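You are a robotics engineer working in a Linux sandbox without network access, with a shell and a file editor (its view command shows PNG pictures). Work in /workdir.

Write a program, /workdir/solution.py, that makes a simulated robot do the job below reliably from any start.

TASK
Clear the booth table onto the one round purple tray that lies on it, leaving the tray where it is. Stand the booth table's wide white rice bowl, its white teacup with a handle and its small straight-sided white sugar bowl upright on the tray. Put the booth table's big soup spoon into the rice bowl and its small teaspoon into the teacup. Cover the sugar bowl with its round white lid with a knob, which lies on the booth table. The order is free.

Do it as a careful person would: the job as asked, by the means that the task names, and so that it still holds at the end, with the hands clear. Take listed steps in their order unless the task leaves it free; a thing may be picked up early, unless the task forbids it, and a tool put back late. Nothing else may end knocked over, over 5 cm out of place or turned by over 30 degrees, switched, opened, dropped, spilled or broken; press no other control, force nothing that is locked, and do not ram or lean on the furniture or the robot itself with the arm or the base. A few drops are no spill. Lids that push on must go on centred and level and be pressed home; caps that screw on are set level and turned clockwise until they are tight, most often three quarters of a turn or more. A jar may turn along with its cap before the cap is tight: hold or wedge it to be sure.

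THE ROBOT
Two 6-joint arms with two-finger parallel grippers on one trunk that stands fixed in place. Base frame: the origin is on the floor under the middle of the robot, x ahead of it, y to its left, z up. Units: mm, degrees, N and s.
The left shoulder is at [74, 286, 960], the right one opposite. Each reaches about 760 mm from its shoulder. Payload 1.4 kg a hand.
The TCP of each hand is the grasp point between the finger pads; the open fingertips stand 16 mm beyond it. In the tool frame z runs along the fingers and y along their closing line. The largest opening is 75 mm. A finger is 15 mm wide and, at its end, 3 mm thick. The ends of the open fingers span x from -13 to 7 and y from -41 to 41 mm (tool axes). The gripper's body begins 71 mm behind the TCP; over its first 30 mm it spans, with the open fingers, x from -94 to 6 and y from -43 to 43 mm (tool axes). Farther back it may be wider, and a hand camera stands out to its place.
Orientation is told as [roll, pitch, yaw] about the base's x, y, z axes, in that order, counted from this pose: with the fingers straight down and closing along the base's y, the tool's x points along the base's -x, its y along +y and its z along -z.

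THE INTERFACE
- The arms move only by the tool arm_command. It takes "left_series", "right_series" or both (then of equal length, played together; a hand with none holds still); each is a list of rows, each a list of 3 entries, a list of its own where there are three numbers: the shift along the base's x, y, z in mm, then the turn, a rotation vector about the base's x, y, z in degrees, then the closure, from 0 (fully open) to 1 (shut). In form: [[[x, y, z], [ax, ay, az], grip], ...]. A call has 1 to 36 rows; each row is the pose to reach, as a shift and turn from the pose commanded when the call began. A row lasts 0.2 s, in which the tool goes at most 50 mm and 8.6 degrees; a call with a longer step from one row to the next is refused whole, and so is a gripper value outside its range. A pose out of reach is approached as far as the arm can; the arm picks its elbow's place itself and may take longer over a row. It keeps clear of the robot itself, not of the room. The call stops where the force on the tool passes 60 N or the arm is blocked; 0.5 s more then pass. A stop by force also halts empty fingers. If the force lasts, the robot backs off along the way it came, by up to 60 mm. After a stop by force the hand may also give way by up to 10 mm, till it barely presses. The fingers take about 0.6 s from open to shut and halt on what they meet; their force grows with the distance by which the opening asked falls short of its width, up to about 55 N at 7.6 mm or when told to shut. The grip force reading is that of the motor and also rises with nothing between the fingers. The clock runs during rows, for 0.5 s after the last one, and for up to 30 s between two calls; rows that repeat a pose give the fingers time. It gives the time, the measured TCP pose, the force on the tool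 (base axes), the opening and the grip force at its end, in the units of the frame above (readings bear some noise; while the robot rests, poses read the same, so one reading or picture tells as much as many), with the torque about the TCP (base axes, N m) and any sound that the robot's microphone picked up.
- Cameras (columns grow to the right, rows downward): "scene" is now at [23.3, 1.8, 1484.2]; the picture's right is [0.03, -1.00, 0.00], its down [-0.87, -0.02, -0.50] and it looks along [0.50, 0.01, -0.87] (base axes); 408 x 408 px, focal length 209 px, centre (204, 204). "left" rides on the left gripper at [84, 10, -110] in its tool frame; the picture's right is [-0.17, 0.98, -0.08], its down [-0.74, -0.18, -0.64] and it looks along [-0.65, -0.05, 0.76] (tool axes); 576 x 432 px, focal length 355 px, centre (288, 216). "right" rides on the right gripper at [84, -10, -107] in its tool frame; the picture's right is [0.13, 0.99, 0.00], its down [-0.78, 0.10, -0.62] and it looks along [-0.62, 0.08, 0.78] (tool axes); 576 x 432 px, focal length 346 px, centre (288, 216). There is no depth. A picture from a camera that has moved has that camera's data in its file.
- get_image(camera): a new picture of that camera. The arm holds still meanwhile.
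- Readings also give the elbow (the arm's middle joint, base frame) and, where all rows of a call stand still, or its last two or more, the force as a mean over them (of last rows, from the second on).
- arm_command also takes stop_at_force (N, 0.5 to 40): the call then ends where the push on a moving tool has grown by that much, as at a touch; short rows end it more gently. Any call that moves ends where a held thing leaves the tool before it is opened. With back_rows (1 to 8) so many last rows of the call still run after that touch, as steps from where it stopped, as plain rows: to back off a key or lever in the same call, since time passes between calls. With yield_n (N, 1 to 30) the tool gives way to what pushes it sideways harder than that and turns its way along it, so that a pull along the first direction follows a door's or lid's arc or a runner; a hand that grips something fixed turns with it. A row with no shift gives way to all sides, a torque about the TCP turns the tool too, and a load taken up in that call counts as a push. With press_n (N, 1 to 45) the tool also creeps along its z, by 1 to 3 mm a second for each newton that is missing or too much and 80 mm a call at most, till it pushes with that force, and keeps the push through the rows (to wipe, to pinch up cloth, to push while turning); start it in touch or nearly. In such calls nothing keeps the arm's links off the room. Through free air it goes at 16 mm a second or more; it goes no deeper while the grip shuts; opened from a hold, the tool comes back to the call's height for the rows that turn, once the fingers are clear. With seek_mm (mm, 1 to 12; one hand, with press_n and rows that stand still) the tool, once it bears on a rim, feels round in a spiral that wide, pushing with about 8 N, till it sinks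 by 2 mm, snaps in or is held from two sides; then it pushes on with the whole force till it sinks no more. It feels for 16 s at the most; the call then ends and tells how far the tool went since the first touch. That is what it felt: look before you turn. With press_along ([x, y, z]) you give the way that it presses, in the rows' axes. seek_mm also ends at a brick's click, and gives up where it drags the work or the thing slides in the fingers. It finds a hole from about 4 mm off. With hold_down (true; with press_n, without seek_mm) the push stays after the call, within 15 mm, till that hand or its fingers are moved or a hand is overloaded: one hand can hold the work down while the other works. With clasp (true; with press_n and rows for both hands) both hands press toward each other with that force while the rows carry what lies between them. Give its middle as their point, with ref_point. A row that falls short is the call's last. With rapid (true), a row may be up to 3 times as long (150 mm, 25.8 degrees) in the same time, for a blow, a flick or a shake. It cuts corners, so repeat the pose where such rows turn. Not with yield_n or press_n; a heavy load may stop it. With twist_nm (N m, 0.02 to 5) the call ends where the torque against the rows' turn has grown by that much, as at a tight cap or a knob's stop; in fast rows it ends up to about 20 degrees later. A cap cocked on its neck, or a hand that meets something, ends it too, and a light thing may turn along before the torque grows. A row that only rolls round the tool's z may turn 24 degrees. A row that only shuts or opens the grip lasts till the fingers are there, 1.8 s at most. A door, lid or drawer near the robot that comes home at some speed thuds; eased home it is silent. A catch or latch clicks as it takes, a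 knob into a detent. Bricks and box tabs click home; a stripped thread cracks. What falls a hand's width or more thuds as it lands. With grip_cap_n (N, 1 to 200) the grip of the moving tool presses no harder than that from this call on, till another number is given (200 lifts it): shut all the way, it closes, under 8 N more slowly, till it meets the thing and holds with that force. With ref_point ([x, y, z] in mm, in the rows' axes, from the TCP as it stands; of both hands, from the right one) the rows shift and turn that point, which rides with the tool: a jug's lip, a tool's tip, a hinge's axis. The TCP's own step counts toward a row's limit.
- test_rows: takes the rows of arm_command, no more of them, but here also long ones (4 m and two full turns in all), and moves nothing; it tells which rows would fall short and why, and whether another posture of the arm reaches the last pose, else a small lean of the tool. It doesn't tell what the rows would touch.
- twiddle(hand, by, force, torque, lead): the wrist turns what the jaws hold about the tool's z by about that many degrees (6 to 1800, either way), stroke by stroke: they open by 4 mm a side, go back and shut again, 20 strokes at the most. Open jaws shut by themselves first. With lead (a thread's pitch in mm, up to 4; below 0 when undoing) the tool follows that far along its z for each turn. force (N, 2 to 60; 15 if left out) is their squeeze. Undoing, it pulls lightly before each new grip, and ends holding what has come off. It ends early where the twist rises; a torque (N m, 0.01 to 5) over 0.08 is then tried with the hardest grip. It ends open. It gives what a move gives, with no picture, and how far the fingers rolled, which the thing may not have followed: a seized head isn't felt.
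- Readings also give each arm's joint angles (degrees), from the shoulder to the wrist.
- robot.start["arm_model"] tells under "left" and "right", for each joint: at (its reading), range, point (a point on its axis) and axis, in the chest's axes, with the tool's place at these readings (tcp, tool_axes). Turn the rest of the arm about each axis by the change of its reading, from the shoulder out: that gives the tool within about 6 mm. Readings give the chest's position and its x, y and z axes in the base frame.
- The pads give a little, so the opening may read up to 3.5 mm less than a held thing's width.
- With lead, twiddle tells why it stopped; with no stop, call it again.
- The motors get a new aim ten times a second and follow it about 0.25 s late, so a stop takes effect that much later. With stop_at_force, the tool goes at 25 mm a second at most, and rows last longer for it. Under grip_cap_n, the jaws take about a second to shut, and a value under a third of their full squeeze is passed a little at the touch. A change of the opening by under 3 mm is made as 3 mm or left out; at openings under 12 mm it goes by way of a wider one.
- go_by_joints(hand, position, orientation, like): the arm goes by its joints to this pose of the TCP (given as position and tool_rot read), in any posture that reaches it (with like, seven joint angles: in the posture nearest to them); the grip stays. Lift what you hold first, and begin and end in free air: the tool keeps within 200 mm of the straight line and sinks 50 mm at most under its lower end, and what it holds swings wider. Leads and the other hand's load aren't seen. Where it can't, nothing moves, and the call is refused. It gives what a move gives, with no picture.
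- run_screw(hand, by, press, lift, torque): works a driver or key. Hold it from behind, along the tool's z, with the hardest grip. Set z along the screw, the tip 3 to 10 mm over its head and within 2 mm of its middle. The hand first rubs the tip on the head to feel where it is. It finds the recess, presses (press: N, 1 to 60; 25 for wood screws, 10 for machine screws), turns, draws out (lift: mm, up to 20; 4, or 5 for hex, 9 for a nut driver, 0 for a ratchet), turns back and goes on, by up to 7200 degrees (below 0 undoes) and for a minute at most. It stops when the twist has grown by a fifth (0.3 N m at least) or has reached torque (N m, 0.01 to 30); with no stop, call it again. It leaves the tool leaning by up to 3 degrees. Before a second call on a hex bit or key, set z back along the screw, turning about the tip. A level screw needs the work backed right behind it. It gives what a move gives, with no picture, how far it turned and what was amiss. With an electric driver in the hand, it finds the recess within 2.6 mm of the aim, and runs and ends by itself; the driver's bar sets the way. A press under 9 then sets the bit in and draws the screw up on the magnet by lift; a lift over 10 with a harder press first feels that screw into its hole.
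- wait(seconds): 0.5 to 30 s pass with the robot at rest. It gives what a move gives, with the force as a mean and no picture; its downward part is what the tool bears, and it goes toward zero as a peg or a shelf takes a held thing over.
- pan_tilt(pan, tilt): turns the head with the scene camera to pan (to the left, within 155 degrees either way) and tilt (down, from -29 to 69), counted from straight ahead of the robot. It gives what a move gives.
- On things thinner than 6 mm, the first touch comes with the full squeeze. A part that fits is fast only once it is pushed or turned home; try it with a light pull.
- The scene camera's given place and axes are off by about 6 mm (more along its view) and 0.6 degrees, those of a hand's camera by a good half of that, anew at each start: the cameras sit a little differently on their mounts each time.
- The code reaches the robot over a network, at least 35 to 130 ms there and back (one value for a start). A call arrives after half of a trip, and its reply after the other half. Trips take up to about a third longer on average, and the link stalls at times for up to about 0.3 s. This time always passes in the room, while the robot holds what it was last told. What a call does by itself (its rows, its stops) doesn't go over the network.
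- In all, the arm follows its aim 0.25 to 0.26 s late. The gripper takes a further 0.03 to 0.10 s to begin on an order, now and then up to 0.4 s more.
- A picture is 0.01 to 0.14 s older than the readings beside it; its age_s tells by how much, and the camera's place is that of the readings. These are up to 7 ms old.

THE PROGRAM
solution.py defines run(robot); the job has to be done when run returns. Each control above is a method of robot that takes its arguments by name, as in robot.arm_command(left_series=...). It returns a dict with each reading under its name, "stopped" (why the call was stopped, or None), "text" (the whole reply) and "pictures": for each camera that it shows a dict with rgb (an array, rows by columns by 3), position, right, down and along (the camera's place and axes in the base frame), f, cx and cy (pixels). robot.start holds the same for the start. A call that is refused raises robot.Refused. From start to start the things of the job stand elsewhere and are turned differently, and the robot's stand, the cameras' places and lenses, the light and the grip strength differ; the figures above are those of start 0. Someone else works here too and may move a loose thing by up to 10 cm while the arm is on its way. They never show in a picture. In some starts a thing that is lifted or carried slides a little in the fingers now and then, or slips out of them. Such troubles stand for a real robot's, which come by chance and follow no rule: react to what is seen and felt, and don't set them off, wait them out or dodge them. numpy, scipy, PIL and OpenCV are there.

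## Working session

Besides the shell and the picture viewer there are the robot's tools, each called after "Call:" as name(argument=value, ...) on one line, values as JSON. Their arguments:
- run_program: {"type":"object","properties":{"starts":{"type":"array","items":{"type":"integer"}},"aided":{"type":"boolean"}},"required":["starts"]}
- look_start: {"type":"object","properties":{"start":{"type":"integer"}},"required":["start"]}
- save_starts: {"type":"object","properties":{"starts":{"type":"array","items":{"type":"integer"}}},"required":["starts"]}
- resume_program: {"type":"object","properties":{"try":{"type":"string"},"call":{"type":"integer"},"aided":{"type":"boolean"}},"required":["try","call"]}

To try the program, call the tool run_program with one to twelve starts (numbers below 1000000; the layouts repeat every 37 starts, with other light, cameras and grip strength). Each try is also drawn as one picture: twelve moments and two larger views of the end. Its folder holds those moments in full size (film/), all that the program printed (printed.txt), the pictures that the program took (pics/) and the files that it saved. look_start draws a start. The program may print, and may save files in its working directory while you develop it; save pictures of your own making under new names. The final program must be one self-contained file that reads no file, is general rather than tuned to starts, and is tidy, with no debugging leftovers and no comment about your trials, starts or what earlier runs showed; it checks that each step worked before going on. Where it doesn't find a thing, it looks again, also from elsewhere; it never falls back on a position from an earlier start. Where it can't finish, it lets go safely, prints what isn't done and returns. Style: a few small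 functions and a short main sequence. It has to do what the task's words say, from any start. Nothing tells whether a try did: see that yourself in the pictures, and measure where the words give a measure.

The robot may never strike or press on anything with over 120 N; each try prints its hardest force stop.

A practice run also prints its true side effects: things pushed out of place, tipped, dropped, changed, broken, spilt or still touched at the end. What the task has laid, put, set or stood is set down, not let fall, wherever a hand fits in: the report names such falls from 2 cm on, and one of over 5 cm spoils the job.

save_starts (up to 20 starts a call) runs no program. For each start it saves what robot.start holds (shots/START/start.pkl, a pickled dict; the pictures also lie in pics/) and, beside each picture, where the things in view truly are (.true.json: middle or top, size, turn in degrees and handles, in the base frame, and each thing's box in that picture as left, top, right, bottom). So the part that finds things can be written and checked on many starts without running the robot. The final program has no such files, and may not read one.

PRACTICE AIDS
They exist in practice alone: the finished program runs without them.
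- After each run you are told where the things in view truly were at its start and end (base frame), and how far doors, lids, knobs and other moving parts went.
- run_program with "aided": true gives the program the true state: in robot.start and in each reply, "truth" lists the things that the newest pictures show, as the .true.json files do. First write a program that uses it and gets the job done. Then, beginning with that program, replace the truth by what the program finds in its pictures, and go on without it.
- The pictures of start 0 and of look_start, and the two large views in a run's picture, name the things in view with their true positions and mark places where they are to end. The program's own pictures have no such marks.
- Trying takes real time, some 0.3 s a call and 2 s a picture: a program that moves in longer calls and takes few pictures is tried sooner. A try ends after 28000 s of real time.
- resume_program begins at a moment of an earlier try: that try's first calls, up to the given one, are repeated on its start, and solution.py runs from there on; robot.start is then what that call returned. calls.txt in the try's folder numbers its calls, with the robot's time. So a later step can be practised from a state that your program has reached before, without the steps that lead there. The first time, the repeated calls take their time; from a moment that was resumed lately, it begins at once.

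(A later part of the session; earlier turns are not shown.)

```bash
cd /workdir && cat src/b_plan.py
```

```text
# ---------------------------------------------------------------- planning

def hand_balls(opening):
    """Balls (x, y, z, radius in tool axes) that cover the hand; the first four are the fingers' ends."""
    fingers = [(-3, 2, 8, 8), (-6, 4, -8, 11), (-4, 9, -32, 14), (-24, 7, -32, 13), (-4, 13, -56, 17), (-44, 13, -56, 18)]
    balls = [(x, side * (opening / 2 + y), z, r) for x, y, z, r in fingers for side in (-1, 1)]
    balls += [(x, y, -82, 20) for x in (-79, -12) for y in (-31, 0, 31)]
    return np.array(balls + [(-44, 0, -125, 38), (-44, 0, -175, 42), (20, 0, -120, 12), (55, 0, -118, 14), (90, 0, -116, 24)], float)


def thing_balls(name):
    """Balls (x, y, z, radius in its own axes) that cover a thing."""
    shape = SHAPES[name]
    if name in SPOONS:
        return np.array([(x * shape.length, 0, 9, 8) for x in np.linspace(-0.46, 0.4, 7)])
    ring = (shape.radius - 12) * level_vector(np.arange(0, 360, 30.0)) + (shape.top - 12) * UP
    foot = 18 * level_vector(np.arange(0, 360, 90.0)) + 12 * UP
    handle = [(57, 0, 45), (50, 0, 30)] if name == "teacup" else np.empty((0, 3))
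    if name == "lid":
        ring[:, 2] = 12
    return np.pad(np.vstack([ring, foot, handle]), ((0, 0), (0, 1)), constant_values=12)


def gap_to(name, pose, points):
    """The distances of points from a thing."""
    local, shape = (points - place(pose)) @ pose[:3, :3], SHAPES[name]
    if name in SPOONS:
        local[..., 0] -= np.clip(local[..., 0], -shape.length / 2, shape.length / 2)
        return norm(local - 6 * UP) - 12
    out, over = norm(local[..., :2]) - shape.radius, local[..., 2] - shape.top
    if name == "tray":
        out = np.abs(out + 7) - 7
    gap = np.hypot(np.maximum(out, 0), np.maximum(over, 0)) + np.minimum(np.maximum(out, over), 0)
    return np.minimum(gap, norm(local - (52, 0, 41)) - 18) if name == "teacup" else gap


def plate_gap(points):
    return norm(np.maximum(np.abs(points - PLATE_MIDDLE) - PLATE_HALF, 0))


def clearance(world, pose, balls, skip=(), table=True):
    """The least gap between balls that ride on each pose and the things, the table and the robot's plate."""
    points = carried(pose, balls[:, :3])
    gap = plate_gap(points) - PLATE_MARGIN
    if table:
        gap = np.minimum(gap, points[..., 2] - world.table + 8)
    for name, where in world.poses.items():
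        if name not in skip:
            gap = np.minimum(gap, gap_to(name, where, points))
    return (gap - balls[:, 3]).min(-1)


def off_plate(pose, balls):
    """The same pose, pushed ahead till the balls that ride on it are clear of the robot's plate."""
    poses = frame(np.outer(range(0, 120, 2), (1, 0, 0))) @ pose
    return poses[np.argmax(clearance(World(), poses, balls, table=False) > 6)]


def crowding(gap, least=6.0, ample=24.0):
    return np.where(gap < least, np.inf, 2.0 * (np.maximum(ample - gap, 0) / (ample - least)) ** 2)


def strain(hand, pose):
    """How near to the joints' limits tool poses are; infinite beyond them."""
    joints = joints_of(hand, pose)
    room = np.minimum(joints - JOINT_LOW, JOINT_HIGH - joints)
    return np.where(room.min(-1) < 0, np.inf, (np.maximum(1 - room / (10, 10, 25, 8, 20, 10), 0) ** 2).sum(-1))


def doubt(world, poses):
    """A cost for tool poses like those that have led to nothing."""
    return sum(1.5 * np.exp(-((poses - pose)[..., :3, :3] ** 2).sum((-1, -2)) / 0.4 - (apart(poses, pose) / 70) ** 2)
               for pose in world.failed)


def hand_cost(world, hand, name, poses):
    """The cost of tool poses in which a hand takes or leaves the named thing."""
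    cost = strain(hand, poses) + 0.3 * strain(hand, shifted(poses, 30 * UP)) + doubt(world, poses)
    fit = np.isfinite(cost)
    balls = hand_balls(GRASP_OPENING)
    cost[fit] += crowding(np.minimum(clearance(world, poses[fit], balls[4:], (name,)),
                                     clearance(world, poses[fit], balls[:4], (name, HOMES.get(name)), table=False)))
    return cost


def holds_of(name):
    """The ways to hold a thing, as tool poses in its own axes, and their costs."""
    shape = SHAPES[name]
    if name in SPOONS:
        along, yaw, lean = combinations((-15, 0, 22, 44), (0, 180), (-50, -40, -28, -14, 0, 10, 20, 30, 38))
        holds = tool((shape.grip_at + along)[:, None] * (1, 0, 0) + 7 * UP, yaw, 0, lean) @ frame((3, 0, -10))
        return holds, (lean / 35) ** 2 + (along / 20) ** 2
    if name == "lid":
        yaw, lean = combinations(range(0, 360, 15), range(-30, 56, 5))
        return tool(KNOB_HEIGHT * UP, yaw, 0, lean) @ frame((3, 0, -5)), ((lean - 10) / 30) ** 2
    around, flip, lean = combinations(range(0, 360, 15), (-1, 1), (-25, -12, 0, 10, 20, 28, 35, 42, 48))
    point = (shape.rim - 6 * np.tan(np.radians(shape.flare))) * level_vector(around) + (shape.top - 6) * UP
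    by_handle = (name == "teacup") & (np.abs(wrap(around)) < 60)
    return tool(point, around + 90 * flip, flip * shape.flare, lean) @ frame((4, 0, 0)), np.where(by_handle, np.inf, (lean / 40) ** 2)


def grasps_of(name):
    """For each hold (columns) the tool poses that lead to it, and their costs: a spoon turns in line as the fingers shut."""
    holds, costs = holds_of(name)
    skew, roll = combinations(*(((0, -20, 20, -35, 35), (0, -15, 15, -28, 28)) if name in SPOONS else ((0,), (0,))))
    pinch = carried(holds, np.array([(-3, 0, 10)]))[:, 0]
    grasps = frame(pinch, "ZX", skew[:, None], roll[:, None]) @ frame(-pinch) @ holds
    return grasps, costs / 2 + ((skew / 15) ** 2 + (roll / 10) ** 2)[:, None]


def load_cost(world, name, poses):
    """The cost of leaving a thing in these poses, by how close it comes to others."""
    gap = clearance(world, poses, thing_balls(name), (name, HOMES.get(name)), table=False)
    return 0.3 * crowding(gap, 3.0, 15.0)


def seats_in(name, dish):
    """The poses in which a lid or spoon may be left on or in the dish with this pose, and their costs."""
    if name == "lid":
        yaw = np.arange(0, 360, 15.0)
        return frame(place(dish) + LID_SEAT * UP, "Z", yaw), np.zeros(len(yaw))
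    shape = SHAPES[name]
    yaw, steeper, roll = combinations(range(0, 360, 15), (0, 8), range(-60, 61, 15))
    head = place(dish) + shape.seat[0] * level_vector(yaw) + shape.seat[1] * UP
    poses = frame(head, "ZYX", yaw, shape.pitch + steeper, roll) @ frame((shape.head[0] - shape.length / 2, 0, -6))
    return poses, (roll / 35) ** 2 + steeper / 8


def standing(points, step=15):
    """Upright poses at these points, turned every way."""
    return frame(np.reshape(points, (-1, 1, 3)), "Z", np.arange(0, 360.0, step)).reshape(-1, 4, 4)


def pair_costs(world, hand, name, poses):
    """The costs of each hold (columns) on the thing in each of these poses (rows)."""
    holds, cost = holds_of(name)
    return hand_cost(world, hand, name, poses[:, None] @ holds) + cost / 2


@dataclass
class Move:
    """One hand takes a thing with a grasp, carries it with a hold and leaves it in the goal pose."""
    cost: float
    name: str
    hand: str
    grasp: np.ndarray
    hold: np.ndarray
    goal: np.ndarray
    final: bool


RELAY_COST = 3.0


def plan_move(world, name, goals, goal_costs):
    """The best move to one of the goals, or else to a bare place from which a hand can take it there."""
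    holds, (ways, way_costs), moves, grasps, take, leave = holds_of(name)[0], grasps_of(name), [], {}, {}, {}
    goal_costs = (goal_costs + load_cost(world, name, goals))[:, None]
    too_low = np.where((name in SPOONS) & (carried(holds, np.array([(-3, 0, 10)]))[:, 0, 0] > -25), np.inf, 0)
    for hand in SHOULDERS:
        costs = hand_cost(world, hand, name, world.poses[name] @ ways) + way_costs
        grasps[hand], take[hand] = ways[costs.argmin(0), range(len(holds))], costs.min(0)
        leave[hand] = pair_costs(world, hand, name, goals) + goal_costs + too_low
        total = take[hand] + leave[hand]
        goal, k = np.unravel_index(total.argmin(), total.shape)
        moves.append(Move(total.min(), name, hand, grasps[hand][k], holds[k], goals[goal], True))
    if min(move.cost for move in moves) > RELAY_COST + min(cost.min() for cost in leave.values()) and len(world.bare):
        stops = standing(world.bare, 30 if name in SPOONS else 90)
        there = {hand: pair_costs(world, hand, name, stops) for hand in SHOULDERS}
        onward = np.min([(there[hand] + leave[hand].min(0)).min(1) for hand in SHOULDERS], 0)
        onward = 1.2 * onward + crowding(clearance(world, stops, thing_balls(name), (name,), table=False), 20.0, 60.0)
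        for hand in SHOULDERS:
            total = take[hand] + 0.3 * there[hand] + (onward + apart(stops, world.poses[name]) / 500)[:, None]
            stop, k = np.unravel_index(total.argmin(), total.shape)
            moves.append(Move(total.min() + RELAY_COST, name, hand, grasps[hand][k], holds[k], stops[stop], False))
    return min(moves, key=lambda move: move.cost)


def slot_costs(world, dish, slots):
    """How hard it is to stand a dish at each slot and to bring its lid or spoon there."""
    bare, total = World({"tray": world.poses["tray"]}), 0.0
    extra = next(name for name, home in HOMES.items() if home == dish)
    seats, seat_costs = seats_in(extra, np.eye(4))
    every = len(seats) if extra == "lid" else 2
    for name, goals, costs in ((dish, np.eye(4)[None], np.zeros(1)), (extra, seats[::every], seat_costs[::every])):
        poses, options = (frame(slots)[:, None] @ goals).reshape(-1, 4, 4), []
        for hand in SHOULDERS:
            take = pair_costs(bare, hand, name, world.poses[name][None])[0] if name in world.poses else np.zeros(1)
            take = np.minimum(take if name in SPOONS else take.min(), RELAY_COST)
            leave = (pair_costs(bare, hand, name, poses) + take).min(1)
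            options.append((leave.reshape(len(slots), -1) + costs).min(1))
        total = total + np.min(options, 0) * (2.0 if name == "lid" else 1.0)
    return total


def tray_slots(world):
    """The places on the half of the tray that faces the robot."""
    middle = place(world.poses["tray"])
    angle, out = combinations(np.arange(-110, 111, 10), (TRAY_USABLE, 100, 70, 35))
    return middle + out[:, None] * level_vector(heading(-middle) + angle) + TRAY_FLOOR * UP


def share_tray(world, dishes):
    """A place for every known dish: a slot for the named ones, clear of the others and easy to reach."""
    slots = tray_slots(world)
    options = {dish: slots if dish in dishes else place(world.poses[dish])[None] for dish in DISHES if dish in world.poses}
    index = dict(zip(options, np.ix_(*(range(len(places)) for places in options.values()))))
    total = sum(slot_costs(world, dish, slots)[index[dish]] for dish in dishes)
    for a, b in itertools.combinations(options, 2):
        if a in dishes or b in dishes:
            gap = norm(options[a][index[a]] - options[b][index[b]]) - SHAPES[a].radius - SHAPES[b].radius
            total = total + crowding(gap, 14.0, 45.0)
    if not np.isfinite(total.min()):
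        raise Failed("there is no room within reach on the tray")
    return {dish: options[dish][k] for dish, k in zip(options, np.unravel_index(total.argmin(), total.shape))}


def plan_dish(world, dishes):
    """The next move of a dish toward the tray; the one that will stand between the others goes first."""
    slots = share_tray(world, dishes)
    middle = np.mean(list(slots.values()), 0)
    moves = [plan_move(world, dish, standing(slots[dish]), 0.0) for dish in dishes]
    return min(moves, key=lambda move: move.cost + norm(slots[move.name] - middle) / 20)


def arc(hand, start, end, height):
    """Poses from start to end that swing round the shoulder at this height at least, without tipping the hand."""
    def terms(pose):
        offset = place(pose) - SHOULDERS[hand]
        yaw, side, lean = tool_angles(pose)
        return np.array([heading(offset), norm(offset[:2]), pose[2, 3], wrap(yaw - heading(offset)), side, lean])

    corners = np.array([terms(start), terms(start), terms(end), terms(end)])
    corners[1:3, 2] = np.maximum(corners[1:3, 2], height)
    way = np.vstack([np.linspace(corners[k], corners[k + 1], count) for k, count in enumerate((8, 48, 8))])
    points = SHOULDERS[hand] * (1, 1, 0) + way[:, 1:2] * level_vector(way[:, 0]) + way[:, 2:3] * UP
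    from_ends = np.minimum(norm(points - points[0]), norm(points - points[-1]))
    margin = np.outer(np.minimum(from_ends / 60, 1), (0, 0, 11, 3, 3, 0))
    return within_reach(hand, tool(points, way[:, 0] + way[:, 3], way[:, 4], way[:, 5]), margin)


def plan_path(world, hand, start, end, balls, skip=()):
    """The lowest arc on which the hand and its load keep clear of everything."""
    best, best_gap = None, -np.inf
    for height in np.arange(min(start[2, 3], end[2, 3]), 1101.0, 10.0):
        path = arc(hand, start, end, height)
        gaps = clearance(world, path, balls, skip)
        ends = min(gaps[:8].min() - min(gaps[0], 20), gaps[-8:].min() - min(gaps[-1], 20)) + 28
        gap = min(gaps[8:-8].min(), ends)
        if gap > best_gap + 1:
            best, best_gap = path, gap
        if gap > 22:
            break
    if best_gap < 3:
        raise Failed("no clear way for the %s hand" % hand)
    return best


def stand_off(world, hand, pose, balls, name):
    """The pose drawn back toward the hand's camera as far as there is room, so that it sees all of the named thing."""
    poses = pose @ frame(np.outer((0, 15, 30, 45, 60), (0.6, 0, -0.8)))
    free = np.isfinite(strain(hand, poses)) & (clearance(world, poses, balls, (name,)) > 14)
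    return poses[np.cumprod(free[1:]).sum()]


def plan_look(world, hand, sight, balls, point, like=None):
    """The cost and pose in which a hand's camera sees a point well; sight is its line of view in tool axes."""
    yaw, side, lean = combinations(range(0, 360, 15), range(-40, 41, 10), range(-30, 41, 10))
    poses = tool(point, yaw, side, lean) @ frame(-sight[1])
    line = carried(poses, np.linspace(*sight, 12))
    cost = (0.3 * strain(hand, poses) + doubt(world, poses) + 3 * (1 + unit(line[:, -1] - line[:, 0])[:, 2])
            + crowding(clearance(world, poses, balls), 15.0, 40.0)
            + crowding(plate_gap(line).min(1), 10.0, 60.0))
    if like is not None:
        cost += (norm(turn_between(like, poses)) / 60) ** 2
    return cost.min(), poses[cost.argmin()]
```

```bash
cd /workdir && cat src/c_arm.py src/dev.py
```

```text
# ---------------------------------------------------------------- moving

class Arm:
    """One arm, with the pose that it is told to take (aim) and the one that it reads (pose)."""

    def __init__(self, robot, hand):
        self.robot, self.hand, self.opening = robot, hand, MAX_OPENING
        self.read(robot.start)
        self.aim = self.bound_for = self.pose
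        self.move, self.weight = None, 0.0
        self.mount = np.linalg.inv(self.pose) @ camera_pose(robot.start["pictures"][hand])
        self.sight = carried(self.mount, np.array([(0, 0, 0), (0, -65, 283)]))

    def read(self, reply):
        self.pose = frame(reply[self.hand + "_position"], "xyz", *reply[self.hand + "_tool_rot"]) @ tool((0, 0, 0), 0, 0, 0)
        self.width, self.elbow = reply[self.hand + "_grip_width"], np.array(reply[self.hand + "_elbow"])
        self.joints = list(reply[self.hand + "_joint angles"])

    def holds(self):
        return self.opening == 0 and self.width > 0.8

    def balls(self):
        """Balls in tool axes that cover the hand and what it holds."""
        balls = hand_balls(max(self.width, self.opening))
        if not self.holds():
            return balls
        load = thing_balls(self.move.name)
        return np.vstack([balls, np.column_stack([carried(np.linalg.inv(self.move.hold), load[:, :3]), load[:, 3]])])

    def view(self):
        picture = self.robot.get_image(camera=self.hand)["pictures"][self.hand]
        self.pose = camera_pose(picture) @ np.linalg.inv(self.mount)
        return View(picture, hand_hulls(self.pose, self.width))

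    def hulls(self):
        """The corners of convex bodies that cover the arm."""
        joints = [SHOULDERS[self.hand], self.elbow, carried(self.pose, 1.4 * WRIST_IN_TOOL[None])[0], place(self.pose)]
        boxes = [box_corners(joint - 40, joint + 40) for joint in joints]
        return [np.vstack(pair) for pair in zip(boxes, boxes[1:])]

    def stay(self):
        """Makes the pose that the arm reads its aim."""
        self.aim = self.pose
        angles = Rotation.from_matrix((self.aim @ tool((0, 0, 0), 0, 0, 0))[:3, :3]).as_euler("xyz", degrees=True)
        with suppress(self.robot.Refused):
            self.read(self.robot.go_by_joints(hand=self.hand, position=place(self.aim).tolist(),
                                              orientation=angles.tolist(), like=self.joints))
            say("   stayed", place(self.pose) - place(self.aim))

    def send(self, poses):
        """One call with a row for each pose; a stop ends the step."""
        rows = [[(place(pose) - place(self.aim)).tolist(), turn_between(self.aim, pose).tolist(),
                 1 - self.opening / MAX_OPENING] for pose in poses]
        try:
            reply = self.robot.arm_command(**{self.hand + "_series": rows})
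        except self.robot.Refused as refusal:
            raise Failed("the %s arm refused: %s" % (self.hand, refusal)) from None
        self.read(reply)
        self.aim = poses[-1]
        if reply["stopped"] or "out of reach" in reply["text"] or norm(place(self.aim) - place(self.pose)) > 45:
            self.stay()
            raise Failed("the %s arm stopped: %s" % (self.hand, reply["stopped"] or "it fell short"))

    def follow(self, path, pace):
        """Moves the aim along the poses, gently at both ends."""
        path = np.concatenate([self.aim[None], path])
        shifts, turns = np.diff(place(path), axis=0), turn_between(path[:-1], path[1:])
        length = np.r_[0, np.cumsum(np.maximum(norm(shifts) / 46, norm(turns) / 8.2) / pace + 1e-9)]
        count = int(np.ceil(length[-1])) + 2
        speed = np.minimum(np.minimum(np.arange(count), np.arange(count)[::-1]) + 1, 3)
        marks = np.interp(np.cumsum(speed) / speed.sum() * length[-1], length, np.arange(len(path)))
        legs = np.minimum(marks.astype(int), len(shifts) - 1)
        poses = [stepped(path[k], part * shifts[k], part * turns[k]) for k, part in zip(legs, marks - legs)]
        for first in range(0, count, 36):
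            self.send(poses[first:first + 36])

    def droop(self, joints):
        """How far the weights of the hand and of its load turn each joint back."""
        poses = pose_of(self.hand, joints + np.eye(7, 6))
        energy = HAND_WEIGHT * poses[:, 2, 3]
        if self.weight:
            middle = carried(poses @ np.linalg.inv(self.move.hold), SHAPES[self.move.name].top / 2 * UP[None])
            energy += self.weight * middle[:, 0, 2]
        return (energy[:6] - energy[6]) / JOINT_STIFFNESS

    def ease(self, target, pace=0.2):
        """Goes straight to a pose close by, with each joint's aim ahead by as much as weight and friction hold it back."""
        now, aim, goal = joints_of(self.hand, np.array([self.pose, self.aim, *within_reach(self.hand, target[None])]))
        moves = np.minimum(np.abs(goal - now) / 0.15, 1)
        lead = moves * np.sign(goal - now) * JOINT_LAG + (1 - moves) * np.clip(aim - now - self.droop(now), -JOINT_LAG, JOINT_LAG)
        self.follow(off_plate(pose_of(self.hand, goal + lead + self.droop(goal)), hand_balls(self.width))[None], pace)

    def settle(self, target):
        """Eases to a pose till the hand is right over or under it."""
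        for _ in range(3):
            self.ease(target)
            if apart(self.pose, target) < 1.2:
                break

    def travel(self, world, target):
        """Goes clear of everything to a pose, more slowly with a load, and sees that the load is still there."""
        self.bound_for, load = target, (self.move.name,) if self.opening == 0 else ()
        if self.holds() or not load:
            path = plan_path(world, self.hand, self.aim, off_plate(target, self.balls()), self.balls(), load)
            self.follow(path, 0.6 if load else 1.0)
        if load and not self.holds():
            raise Failed("the %s has left the fingers" % load)

    def grip(self, opening):
        self.opening = min(opening, MAX_OPENING)
        self.send([self.aim] * 3)

    def let_go(self, away):
        """Leaves the load's weight to what it rests on, opens the fingers and draws them away."""
        self.weight = 0.0
        with suppress(Failed):
            self.follow(self.pose[None], 0.2)
        self.grip(self.width + 16)
        self.ease(shifted(self.pose, away))

    def touch_down(self, target, beyond, step=4.0):
        """Sinks to the target and at most so far beyond it; tells whether the hand came to bear on something."""
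        reached = [np.inf, np.inf]
        for height in np.arange(4 * step, -beyond - 1, -step):
            self.ease(shifted(target, height * UP))
            reached.append(self.pose[2, 3] - target[2, 3])
            if reached[-3] - reached[-1] < 0.7 * step and reached[-1] - height > 5 + 2 * self.weight:
                return True
        return False


# ---------------------------------------------------------------- dev helpers
import pickle, os, time, traceback
np.set_printoptions(precision=1, suppress=True, linewidth=200)
NAMES={'used rice bowl':'rice bowl','used teacup':'teacup','sugar bowl':'sugar bowl','sugar bowl lid':'lid','used soup spoon':'soup spoon','teaspoon':'teaspoon','tray':'tray','serving tray':'tray'}
class Spy:
    def __init__(s,robot):
        s.r=robot; s.start=robot.start; s.Refused=robot.Refused; s.T={}; s.log=[]; s.eases=[]; s.last=robot.start; s.tag=''; s.n=0; s.trace=open('trace.txt','w'); s.note(robot.start); s.t0=time.time()
    def note(s,d):
        for t in d.get('truth',[]) or []:
            if t['name'] in NAMES: s.T[NAMES[t['name']]]=t
    def __getattr__(s,k):
        def f(**kw):
            d=getattr(s.r,k)(**kw); s.note(d); s.n+=1
            if k=='get_image':
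                c=kw['camera']; p=dict(d['pictures'][c]); p.pop('rgb')
                s.log.append({**{a:b for a,b in s.last.items() if a not in('pictures','text')},'pictures':{c:p},'cam':c,'tag':s.tag,'T':dict(s.T),'n':s.n,'found':[]})
                print(s.n,'image',c,s.tag,file=s.trace)
            elif 'left_position' in d:
                s.last=d
                for h in ('left','right'):
                    if h+'_series' in kw:
                        extra=[l for l in d['text'].split('\n') if not l.startswith(('left_','right_','time','chest','head','left joints','right joints'))]
                        print(s.n,d['time'],h[0],len(kw[h+'_series']),np.array(kw[h+'_series'][-1][0]),d[h+'_position'],d[h+'_tool_rot'],'F',d[h+'_wrist_force'],'w',d[h+'_grip_width'],d[h+'_grip_force'],extra or '',file=s.trace)
                        if extra: print('  !!',s.n,str(extra)[:200])
            s.trace.flush()
            return d
        return f
    def show(s,n):
        t=s.T.get(n); return t and (t.get('centre'),t['yaw'],t.get('tilt'),t.get('foot_top_z'))
    def save(s): pickle.dump(s.log,open('log.pkl','wb')); pickle.dump(s.eases,open('eases.pkl','wb'))
def say(*a):
    print('#',SPY.n,*a,file=SPY.trace)
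    if a[0] not in('MOVE','   lid at','   touch','   head error'): print(SPY.n,*a)
def note(what,name,score,pose,view=None):
    if pose is None: return print('#  ',what,name,'none',file=SPY.trace)
    print('#  ',SPY.n,what,name,'%.2f'%score,carried(pose,SHAPES[name].top/2*UP[None])[0],'yaw %.0f'%heading(pose[:3,0]),'tilt',tilt_between(np.eye(4),pose)[:2],SPY.show(name) or '',file=SPY.trace)
    if view is not None or what=='survey':
        SPY.log[-1]['found'].append((name,pose.copy(),score,what)); SPY.log[-1]['tag']+='%s %s %.2f '%(what,name,score)
def true_pose(name,t,z):
    c=np.array(t.get('centre',t.get('top'))); c[2]=t['foot_top_z'][0] if 'foot_top_z' in t else z
    if name=='teacup': c-=13*level_vector(t['yaw'])
    return frame(c,'Z',t['yaw'])
def lid_at(arm,target):
    if SPY.T:
        R=frame((0,0,0),'Z',tool_angles(target)[0])[:3,:3]
        say('   lid at',(place(arm.pose)-place(target))@R,'true',(np.subtract(SPY.show('lid')[0],SPY.show('sugar bowl')[0])-44*UP)@R,SPY.show('lid')[2],SPY.show('sugar bowl'))
_ease=Arm.ease
def ease(s,target,pace=0.2):
    p,a=s.pose,s.aim; _ease(s,target,pace)
    if 'SPY' in globals(): SPY.eases.append((SPY.n,s.hand,s.move.name if s.holds() else '',p,a,target,s.aim,s.pose))
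Arm.ease=ease
_run=globals().get('run')
def run(robot):
    global SPY
    SPY=Spy(robot)
    try: globals().get('main',_run)(SPY)
    finally: SPY.save(); print('real %.0fs'%(time.time()-SPY.t0))
```

```bash
cd /workdir && cat src/e_job.py
```

```text
# ---------------------------------------------------------------- looking about

class Booth:
    """The robot, its arms, what it knows of the table and how far it has got."""

    def __init__(self, robot):
        self.robot, self.world, self.done, self.tries = robot, World(), set(), Counter()
        self.facing = robot.start["head pan, tilt"][0]
        self.arms = {hand: Arm(robot, hand) for hand in SHOULDERS}
        self.arm, self.overview, self.head_tray, self.head_errors = self.arms["right"], None, None, []

    def park(self, arm):
        """Lifts an arm out of the way of the head's view and of the other arm."""
        side = np.sign(SHOULDERS[arm.hand][1])
        toward = max(side * self.facing, 0)
        way = np.clip(self.facing + side * (70 + toward), -135, 135)
        rest = tool(SHOULDERS[arm.hand] + (370 + 2 * toward) * level_vector(way) + 120 * UP, way, 0, 30)
        if apart(arm.aim, rest) > 30:
            self.arm = arm
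            arm.travel(self.world, rest)

    def use(self, hand):
        """Parks all arms but the named one."""
        for arm in self.arms.values():
            if arm.hand != hand:
                self.park(arm)
        self.arm = self.arms.get(hand, self.arm)
        return self.arm


def work_area(world, step):
    """Points at the table's height round the tray that a hand can reach."""
    points = grid(place(world.poses["tray"]), 760, step)
    return points[np.min([norm((points - shoulder)[:, :2]) for shoulder in SHOULDERS.values()], 0) < 760]


def bare_places(world):
    """The places beside the tray that lie between things on the table, and so on the table too."""
    ring = level_vector(np.arange(0, 360, 45.0))
    corners = np.vstack([place(pose) + ring * getattr(SHAPES[name], "radius", 15) for name, pose in world.poses.items()])
    points = work_area(world, 50)
    inside = spatial.Delaunay(np.vstack([corners, world.bare])[:, :2]).find_simplex(points[:, :2], tol=0.01) >= 0
    return points[inside & (norm(points - place(world.poses["tray"])) > 260)]


def look_for_tray(booth):
    """Turns the head till it sees the tray; gives the picture and the tray's place in it."""
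    for pan, tilt in ((0, 60), (0, 50), (40, 55), (-40, 55)):
        booth.robot.pan_tilt(pan=booth.facing + pan, tilt=tilt)
        picture = booth.robot.get_image(camera="scene")["pictures"]["scene"]
        view = View(picture, [hull for arm in booth.arms.values() for hull in arm.hulls()])
        score, tray = find_tray(view)
        if score > LEAST_SPOT:
            return view, place(tray)
    raise Failed("the tray is not in sight")


def survey(booth):
    """Looks from the head for the tray, the open dishes and whatever has no known place.
    The head's camera is taken to be off by as much as the hands have so far seen things elsewhere."""
    world = booth.world
    booth.use(None)
    if booth.overview:
        booth.head_errors.append(place(world.poses["tray"]) - booth.head_tray)
    booth.overview, booth.head_tray = look_for_tray(booth)
    error = np.median(booth.head_errors or [np.zeros(3)], 0)
    say("   head error", error)
    booth.overview.eye += error
    tray = frame(booth.head_tray + error)
    world.shift(place(tray) - place(world.poses.setdefault("tray", tray)))
    spot_dishes(booth)
    world.poses.update(share_spots(booth, [name for name in HOMES if name not in world.poses]))
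    world.bare = bare_places(world)


def share_spots(booth, names):
    """The poses of those of the things that the head's picture shows, no two at one spot."""
    points = work_area(booth.world, 5)
    options = [likely_spots(booth.overview, booth.world, name, points, 3) + [(LEAST_SPOT, None)] for name in names]

    def worth(choice):
        poses = [pose for _, pose in choice if pose is not None]
        return sum(score for score, _ in choice) - sum(apart(a, b) < 50 for a, b in itertools.combinations(poses, 2))

    best = max(itertools.product(*options), key=worth)
    for name, (score, pose) in zip(names, best): note("survey", name, score, pose)
    return {name: pose for name, (_, pose) in zip(names, best) if pose is not None}


def spot_dishes(booth):
    """Notes where the open dishes are and which of them stand on the tray's floor."""
    world = booth.world
    names = [dish for name, dish in HOMES.items() if not world.is_raised(name)]
    before = {name: world.poses.pop(name, np.eye(4)) for name in names}
    booth.done -= set(names)
    for name, pose in share_spots(booth, names).items():
        out = apart(pose, world.poses["tray"])
        world.poses[name] = frame(place(pose) + TRAY_FLOOR * UP * (out < SHAPES["tray"].rim), "Z", heading(before[name][:3, 0]))
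        if out < TRAY_FLAT:
            booth.done.add(name)


def look(booth, point, hands=tuple(SHOULDERS), like=None):
    """A picture of a point from the hand that sees it best, if possible turned like the given pose."""
    arms = [booth.arms[hand] for hand in hands]
    for arm in arms:
        arm.opening = arm.opening and MAX_OPENING
    plans = {arm.hand: plan_look(booth.world, arm.hand, arm.sight, arm.balls(), point, like) for arm in arms}
    hand = min(plans, key=lambda hand: plans[hand][0] + 0.2 * (hand != booth.arm.hand))
    if not np.isfinite(plans[hand][0]):
        raise Failed("no hand can look there")
    arm = booth.use(hand)
    arm.travel(booth.world, plans[hand][1])
    return arm.view()


def believed(name, found, leeway=1.0, view=None):
    """The pose that a search has found, if the picture bears it out."""
    score, pose = found
    note("observe", name, score, pose, view)
    if score < leeway * LEAST_SCORE[name]:
        raise Failed("the %s is not where it should be" % name)
    return pose


def observe(world, view, name, reach):
    """Finds a round thing at rest in a hand's picture and brings the world in line."""
    known = world.poses[name]
    shift = top_of(name, believed(name, find(view, name, known, reach), view=view)) - top_of(name, known)
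    world.shift(shift if norm(shift[:2]) < 28 or name == "tray" else shift * UP)
    world.poses[name] = shifted(known, shift)


def inspect(booth, name, hands=tuple(SHOULDERS), like=None, leeway=1.0):
    """Looks at a resting thing from above and notes its pose."""
    world, known = booth.world, booth.world.poses[name]
    view = look(booth, top_of(name, known), hands, like)
    if name in SPOONS:
        pose = believed(name, find(view, name, shifted(known, (world.table - known[2, 3]) * UP), 51), leeway, view=view)
        world.poses[name] = frame(place(pose), "Z", heading(pose[:3, 0]))
    else:
        observe(world, view, name, 60)
    if name == "teacup":
        score, world.poses[name] = turn_by_handle(view, world.poses[name])
        note("handle", name, score, world.poses[name])


def places_to_try(booth, name):
    """Where a thing was, the likely spots in the head's picture, and then those in wide pictures from the hands."""
    world = booth.world
    if name in world.poses:
        yield world.poses[name]
    yield from (pose for _, pose in likely_spots(booth.overview, world, name, work_area(world, 5), 3))
    for out, swing in ((270, 0), (400, 45), (400, -45), (650, 30), (650, -30), (600, 0)):
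        middle = out * level_vector(heading(place(world.poses["tray"])) + swing) + world.table * UP
        with suppress(Failed):
            view = look(booth, middle + 120 * UP)
            yield from (pose for score, pose in likely_spots(view, world, name, grid(middle, 260, 5), 2) if score > 0.25)


def locate(booth, name):
    """Has a hand look at one place after another till it sees the thing."""
    world = booth.world
    for pose in places_to_try(booth, name):
        world.poses[name] = pose
        with suppress(Failed):
            inspect(booth, name, leeway=1.0 if norm(world.bare - place(pose)).min(initial=999) < 120 else 1.2)
            others = [other for other in world.poses if other not in (name, "tray", HOMES.get(name))]
            if all(apart(world.poses[name], world.poses[other]) > 40 for other in others):
                return
        del world.poses[name]
    booth.tries[name] += MAX_TRIES // 2
    raise Failed("the %s is nowhere to be seen" % name)


def sight_goal(booth, move):
    """The goal as the moving hand sees it, by the tray or dish that the thing goes to."""
    world, base = booth.world, HOMES.get(move.name, "tray")
    offset = place(move.goal) - place(world.poses[base])
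    point = top_of(base, world.poses[base]) + (0.6 * offset if base == "tray" else 0)
    observe(world, look(booth, point, [move.hand], move.goal @ move.hold), base, 36)
    return shifted(move.goal, place(world.poses[base]) + offset - place(move.goal))


# ---------------------------------------------------------------- taking and leaving

def reach_round(world, arm, move):
    """Lines the fingers up over a rim or the lid's knob and lowers them round it."""
    name, known = move.name, world.poses[move.name]
    grasp = known @ move.grasp
    arm.travel(world, stand_off(world, arm.hand, shifted(grasp, 42 * UP), hand_balls(GRASP_OPENING), name))
    view = arm.view()
    seen = believed(name, find(view, name, known, 30, close=True), 0.85, view=view)
    grasp[:3, 3] = place(seen @ move.grasp)
    arm.ease(shifted(grasp, 30 * UP), 0.4)
    view = arm.view()
    grasp[:3, 3] = place(believed(name, find_again(view, name, seen), CLOSE_UP, view=view) @ move.grasp)
    arm.ease(grasp)


def reach_spoon(world, arm, move):
    """Lines the fingers up over a handle and lowers them till they meet the table."""
    name, known = move.name, world.poses[move.name]
    arm.travel(world, shifted(known @ move.grasp, 32 * UP))
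    view, pinch = arm.view(), carried(move.hold, np.array([(-3, 0, 10)]))
    pose = believed(name, find(view, name, known, 24, close=True), CLOSE_UP, view=view)
    seen, expected = carried(np.array([pose, known]), pinch)[:, 0] - view.eye
    grasp = shifted(known @ move.grasp, seen * expected[2] / seen[2] - expected)
    for _ in range(2):
        if not arm.touch_down(grasp, 28):
            raise Failed("the fingers did not meet the table at the %s" % name)
        along_view = seen / seen[2] * (arm.pose[2, 3] + 1 - grasp[2, 3])
        say("   touch", along_view)
        if norm(along_view[:2]) < 6:
            break
        grasp = shifted(grasp, along_view)


def take(booth, move):
    """Brings the open fingers round a thing, grips it and lifts it."""
    world, arm, name = booth.world, booth.arm, move.name
    arm.move, arm.opening = move, GRASP_OPENING
    (reach_spoon if name in SPOONS else reach_round)(world, arm, move)
    arm.grip(0)
    note("gripped %.1f" % arm.width, name, 0, arm.pose @ np.linalg.inv(move.hold))
    if not arm.holds():
        raise Failed("the fingers missed the %s" % name)
    lies = arm.pose @ np.linalg.inv(move.hold)
    world.poses[name], arm.weight = frame(place(lies), "Z", heading(lies[:3, 0])), WEIGHTS[name]
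    arm.ease(shifted(off_plate(shifted(arm.pose, 60 * UP), arm.balls()), -36 * UP))


def true_hold(arm, view, name, hold):
    """The hold on a round thing as the picture shows it."""
    pinch = carried(hold, np.array([(-3.0, 0.0, 8.0)]))[0]
    score, pose = find_tipped(view, name, arm.pose @ np.linalg.inv(hold), pinch, 6)
    note("held", name, score, pose, view)
    return np.linalg.inv(pose) @ arm.pose if score > CLOSE_UP * LEAST_SCORE[name] else hold


def leaving_pose(arm, hold, goal, near):
    """The tool pose, about as near is turned, that brings the held thing's foot to the goal and as level as can be."""
    hangs = near @ np.linalg.inv(hold)
    tilt = tilt_between(hangs, goal)
    for most in (12.0, 8.0, 4.0, 0.0):
        pose = stepped(hangs, place(goal) - place(hangs), unit(tilt) * min(norm(tilt), most)) @ hold
        if np.isfinite(strain(arm.hand, shifted(pose, 15 * UP))):
            break
    return pose


def set_down(booth, move, goal):
    """Stands or lays the held thing on the tray or the table."""
    arm, target = booth.arm, goal @ move.hold
    arm.travel(booth.world, shifted(target, (34 + 5 * arm.weight) * UP))
    if move.name not in SPOONS:
        target = leaving_pose(arm, true_hold(arm, arm.view(), move.name, move.hold), goal, target)
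    arm.ease(shifted(target, 30 * UP))
    if not arm.touch_down(target, 32):
        raise Failed("the %s met nothing to stand on" % move.name)
    booth.world.poses[move.name] = goal
    note("down", move.name, 0, arm.pose @ np.linalg.inv(move.hold))
    arm.let_go(40 * UP)


def see_inside(booth, name):
    """Looks, if need be from several sides, whether a spoon leans in its dish, and notes its pose."""
    world, dish = booth.world, HOMES[name]
    for _ in range(3):
        view = look(booth, (top_of(dish, world.poses[dish]) + place(world.poses[name])) / 2)
        with suppress(Failed):
            observe(world, view, dish, 36)
            world.poses[name] = believed(name, find_inside(view, name, world.poses[dish]), 0.85, view=view)
            return
        world.failed.append(booth.arm.bound_for)
    del world.poses[name]
    raise Failed("the %s is not in the %s" % (name, dish))


def put_in(booth, move, goal):
    """Lowers the held spoon into its dish, leaves it leaning on the rim and sees that it is there."""
    world, arm, target = booth.world, booth.arm, goal @ move.hold
    arm.travel(world, shifted(target, 70 * UP))
    note("goal", move.name, 0, goal)
    arm.settle(shifted(target, 55 * UP))
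    arm.ease(shifted(target, 30 * UP))
    touched = arm.touch_down(target, 20)
    note("down %s" % touched, move.name, 0, arm.pose @ np.linalg.inv(move.hold), arm.view())
    world.poses[move.name] = goal
    arm.let_go(-40 * arm.pose[:3, 2])
    see_inside(booth, move.name)


def line_up_lid(arm, move, bowl):
    """Brings the held lid over the sugar bowl's rim, both in one picture; gives the bowl's pose and the tool's at the seat."""
    hold, name = move.hold, "sugar bowl"
    for first, height in ((True, 22), (False, 13)):
        view = arm.view()
        hold = true_hold(arm, view, "lid", hold)
        view.hide(carried(arm.pose @ np.linalg.inv(hold), lid_hull()))
        bowl = believed(name, find(view, name, bowl, 30, close=True) if first else find_again(view, name, bowl), CLOSE_UP, view=view)
        target = leaving_pose(arm, hold, bowl @ frame(LID_SEAT * UP), move.goal @ move.hold)
        target = shifted(target, (arm.pose - target)[2, 3] * (bowl[:3, 2] - UP))
        arm.settle(shifted(target, height * UP))
    return bowl, target


def put_on(booth, move, goal):
    """Sets the held lid on the sugar bowl, jiggles it into the rim and sees that it lies there."""
    world, arm = booth.world, booth.arm
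    arm.travel(world, stand_off(world, arm.hand, shifted(goal @ move.hold, 48 * UP), arm.balls(), "lid"))
    bowl, target = line_up_lid(arm, move, shifted(goal, -LID_SEAT * UP))
    lid_at(arm, target)
    arm.ease(target, 0.1)
    lid_at(arm, target)
    arm.weight = 0.0
    for wide in (3.5, 7.0):
        for aside in [0 * UP, *wide * level_vector(np.arange(0, 360, 60.0)), 0 * UP]:
            arm.ease(shifted(target, aside + np.clip((arm.pose - target)[2, 3] - 5, -8, -2) * UP), 0.1)
            lid_at(arm, target)
        if (arm.pose - target)[2, 3] < 2.5:
            break
    world.shift(place(bowl) - place(world.poses["sugar bowl"]))
    world.poses["lid"] = frame(place(bowl) + LID_SEAT * UP)
    arm.let_go(28 * UP)
    view = arm.view()
    score, lid = find_tipped(view, "lid", bowl @ frame(LID_SEAT * UP), SHAPES["lid"].height * UP, 15)
    rise = np.linalg.inv(bowl @ frame(LID_SEAT * UP)) @ lid
    gape = rise[2, 3] + SHAPES["lid"].rim * norm(rise[2, :2])
    note("seated", "lid", score, lid, view)
    say("   lid gape %.1f score %.2f" % (gape, score), place(rise), np.subtract(SPY.show("lid")[0], SPY.show("sugar bowl")[0]) if SPY.T else "")
    if score < CLOSE_UP * LEAST_SCORE["lid"] or gape > 4:
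        raise Failed("the lid does not lie in the sugar bowl's rim")


def carry_out(booth, move):
    """Looks at the thing and at its goal with the hand that moves it, takes it and leaves it."""
    world, name, planned = booth.world, move.name, booth.world.poses[move.name]
    goal = sight_goal(booth, move) if move.final and name not in SPOONS and not world.is_raised(name) else None
    inspect(booth, name, [move.hand], planned @ move.grasp)
    if apart(planned, world.poses[name]) > 40 or norm(turn_between(planned, world.poses[name])) > 25:
        raise Failed("the %s has moved" % name)
    take(booth, move)
    if goal is None:
        goal = shifted(move.goal, place(world.poses[name]) - place(planned @ move.grasp @ np.linalg.inv(move.hold)))
    if name in DISHES or not move.final:
        set_down(booth, move, goal)
    elif name in SPOONS:
        put_in(booth, move, sight_goal(booth, move))
    else:
        put_on(booth, move, goal)


def recover(booth):
    """After a step has failed: puts back what the hand still holds, else lowers it where it is, and lifts the hand."""
    world, arm = booth.world, booth.arm
    world.failed.append(arm.bound_for)
    with suppress(Failed):
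        if arm.holds():
            set_down(booth, arm.move, world.poses[arm.move.name])
    with suppress(Failed):
        if arm.holds():
            arm.touch_down(arm.pose, arm.pose[2, 3] - world.table)
    with suppress(Failed):
        arm.let_go(30 * UP)


# ---------------------------------------------------------------- the job

def next_move(booth):
    """The next move that the job needs, or None: the dishes first, then the lid and the spoons."""
    world = booth.world
    left = [name for name in JOB if name not in booth.done and booth.tries[name] < MAX_TRIES
            and (name in DISHES or HOMES[name] in booth.done)]
    dishes = [name for name in left if name in DISHES]
    if not left:
        return None
    if not dishes:
        locate(booth, left[0])
        return plan_move(world, left[0], *seats_in(left[0], world.poses[HOMES[left[0]]]))
    for name in dishes:
        if name not in world.poses or (name == "teacup" and not booth.tries):
            locate(booth, name)
    return plan_dish(world, dishes)


def step(booth):
    """Looks the table over and moves one thing; tells whether there was any to move."""
    survey(booth)
    move = next_move(booth)
    if move is None:
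        return False
    booth.tries[move.name] += 1
    say("MOVE", move.name, move.hand, "%.1f" % move.cost, "" if move.final else "RELAY", tool_angles(booth.world.poses[move.name] @ move.grasp), tool_angles(move.goal @ move.hold))
    if not np.isfinite(move.cost):
        raise Failed("no hand can move the %s" % move.name)
    carry_out(booth, move)
    if move.final and move.name in HOMES:
        booth.done.add(move.name)
    return True


def run(robot):
    booth = Booth(robot)
    for _ in range(MAX_STEPS):
        try:
            if not step(booth):
                break
        except Failed as trouble:
            say("Trouble:", trouble)
            recover(booth)
    for name in JOB:
        if name not in booth.done:
            print("Not done: the %s is not %s the %s." % (name, "in" if name in SPOONS else "on", HOMES.get(name, "tray")))
```

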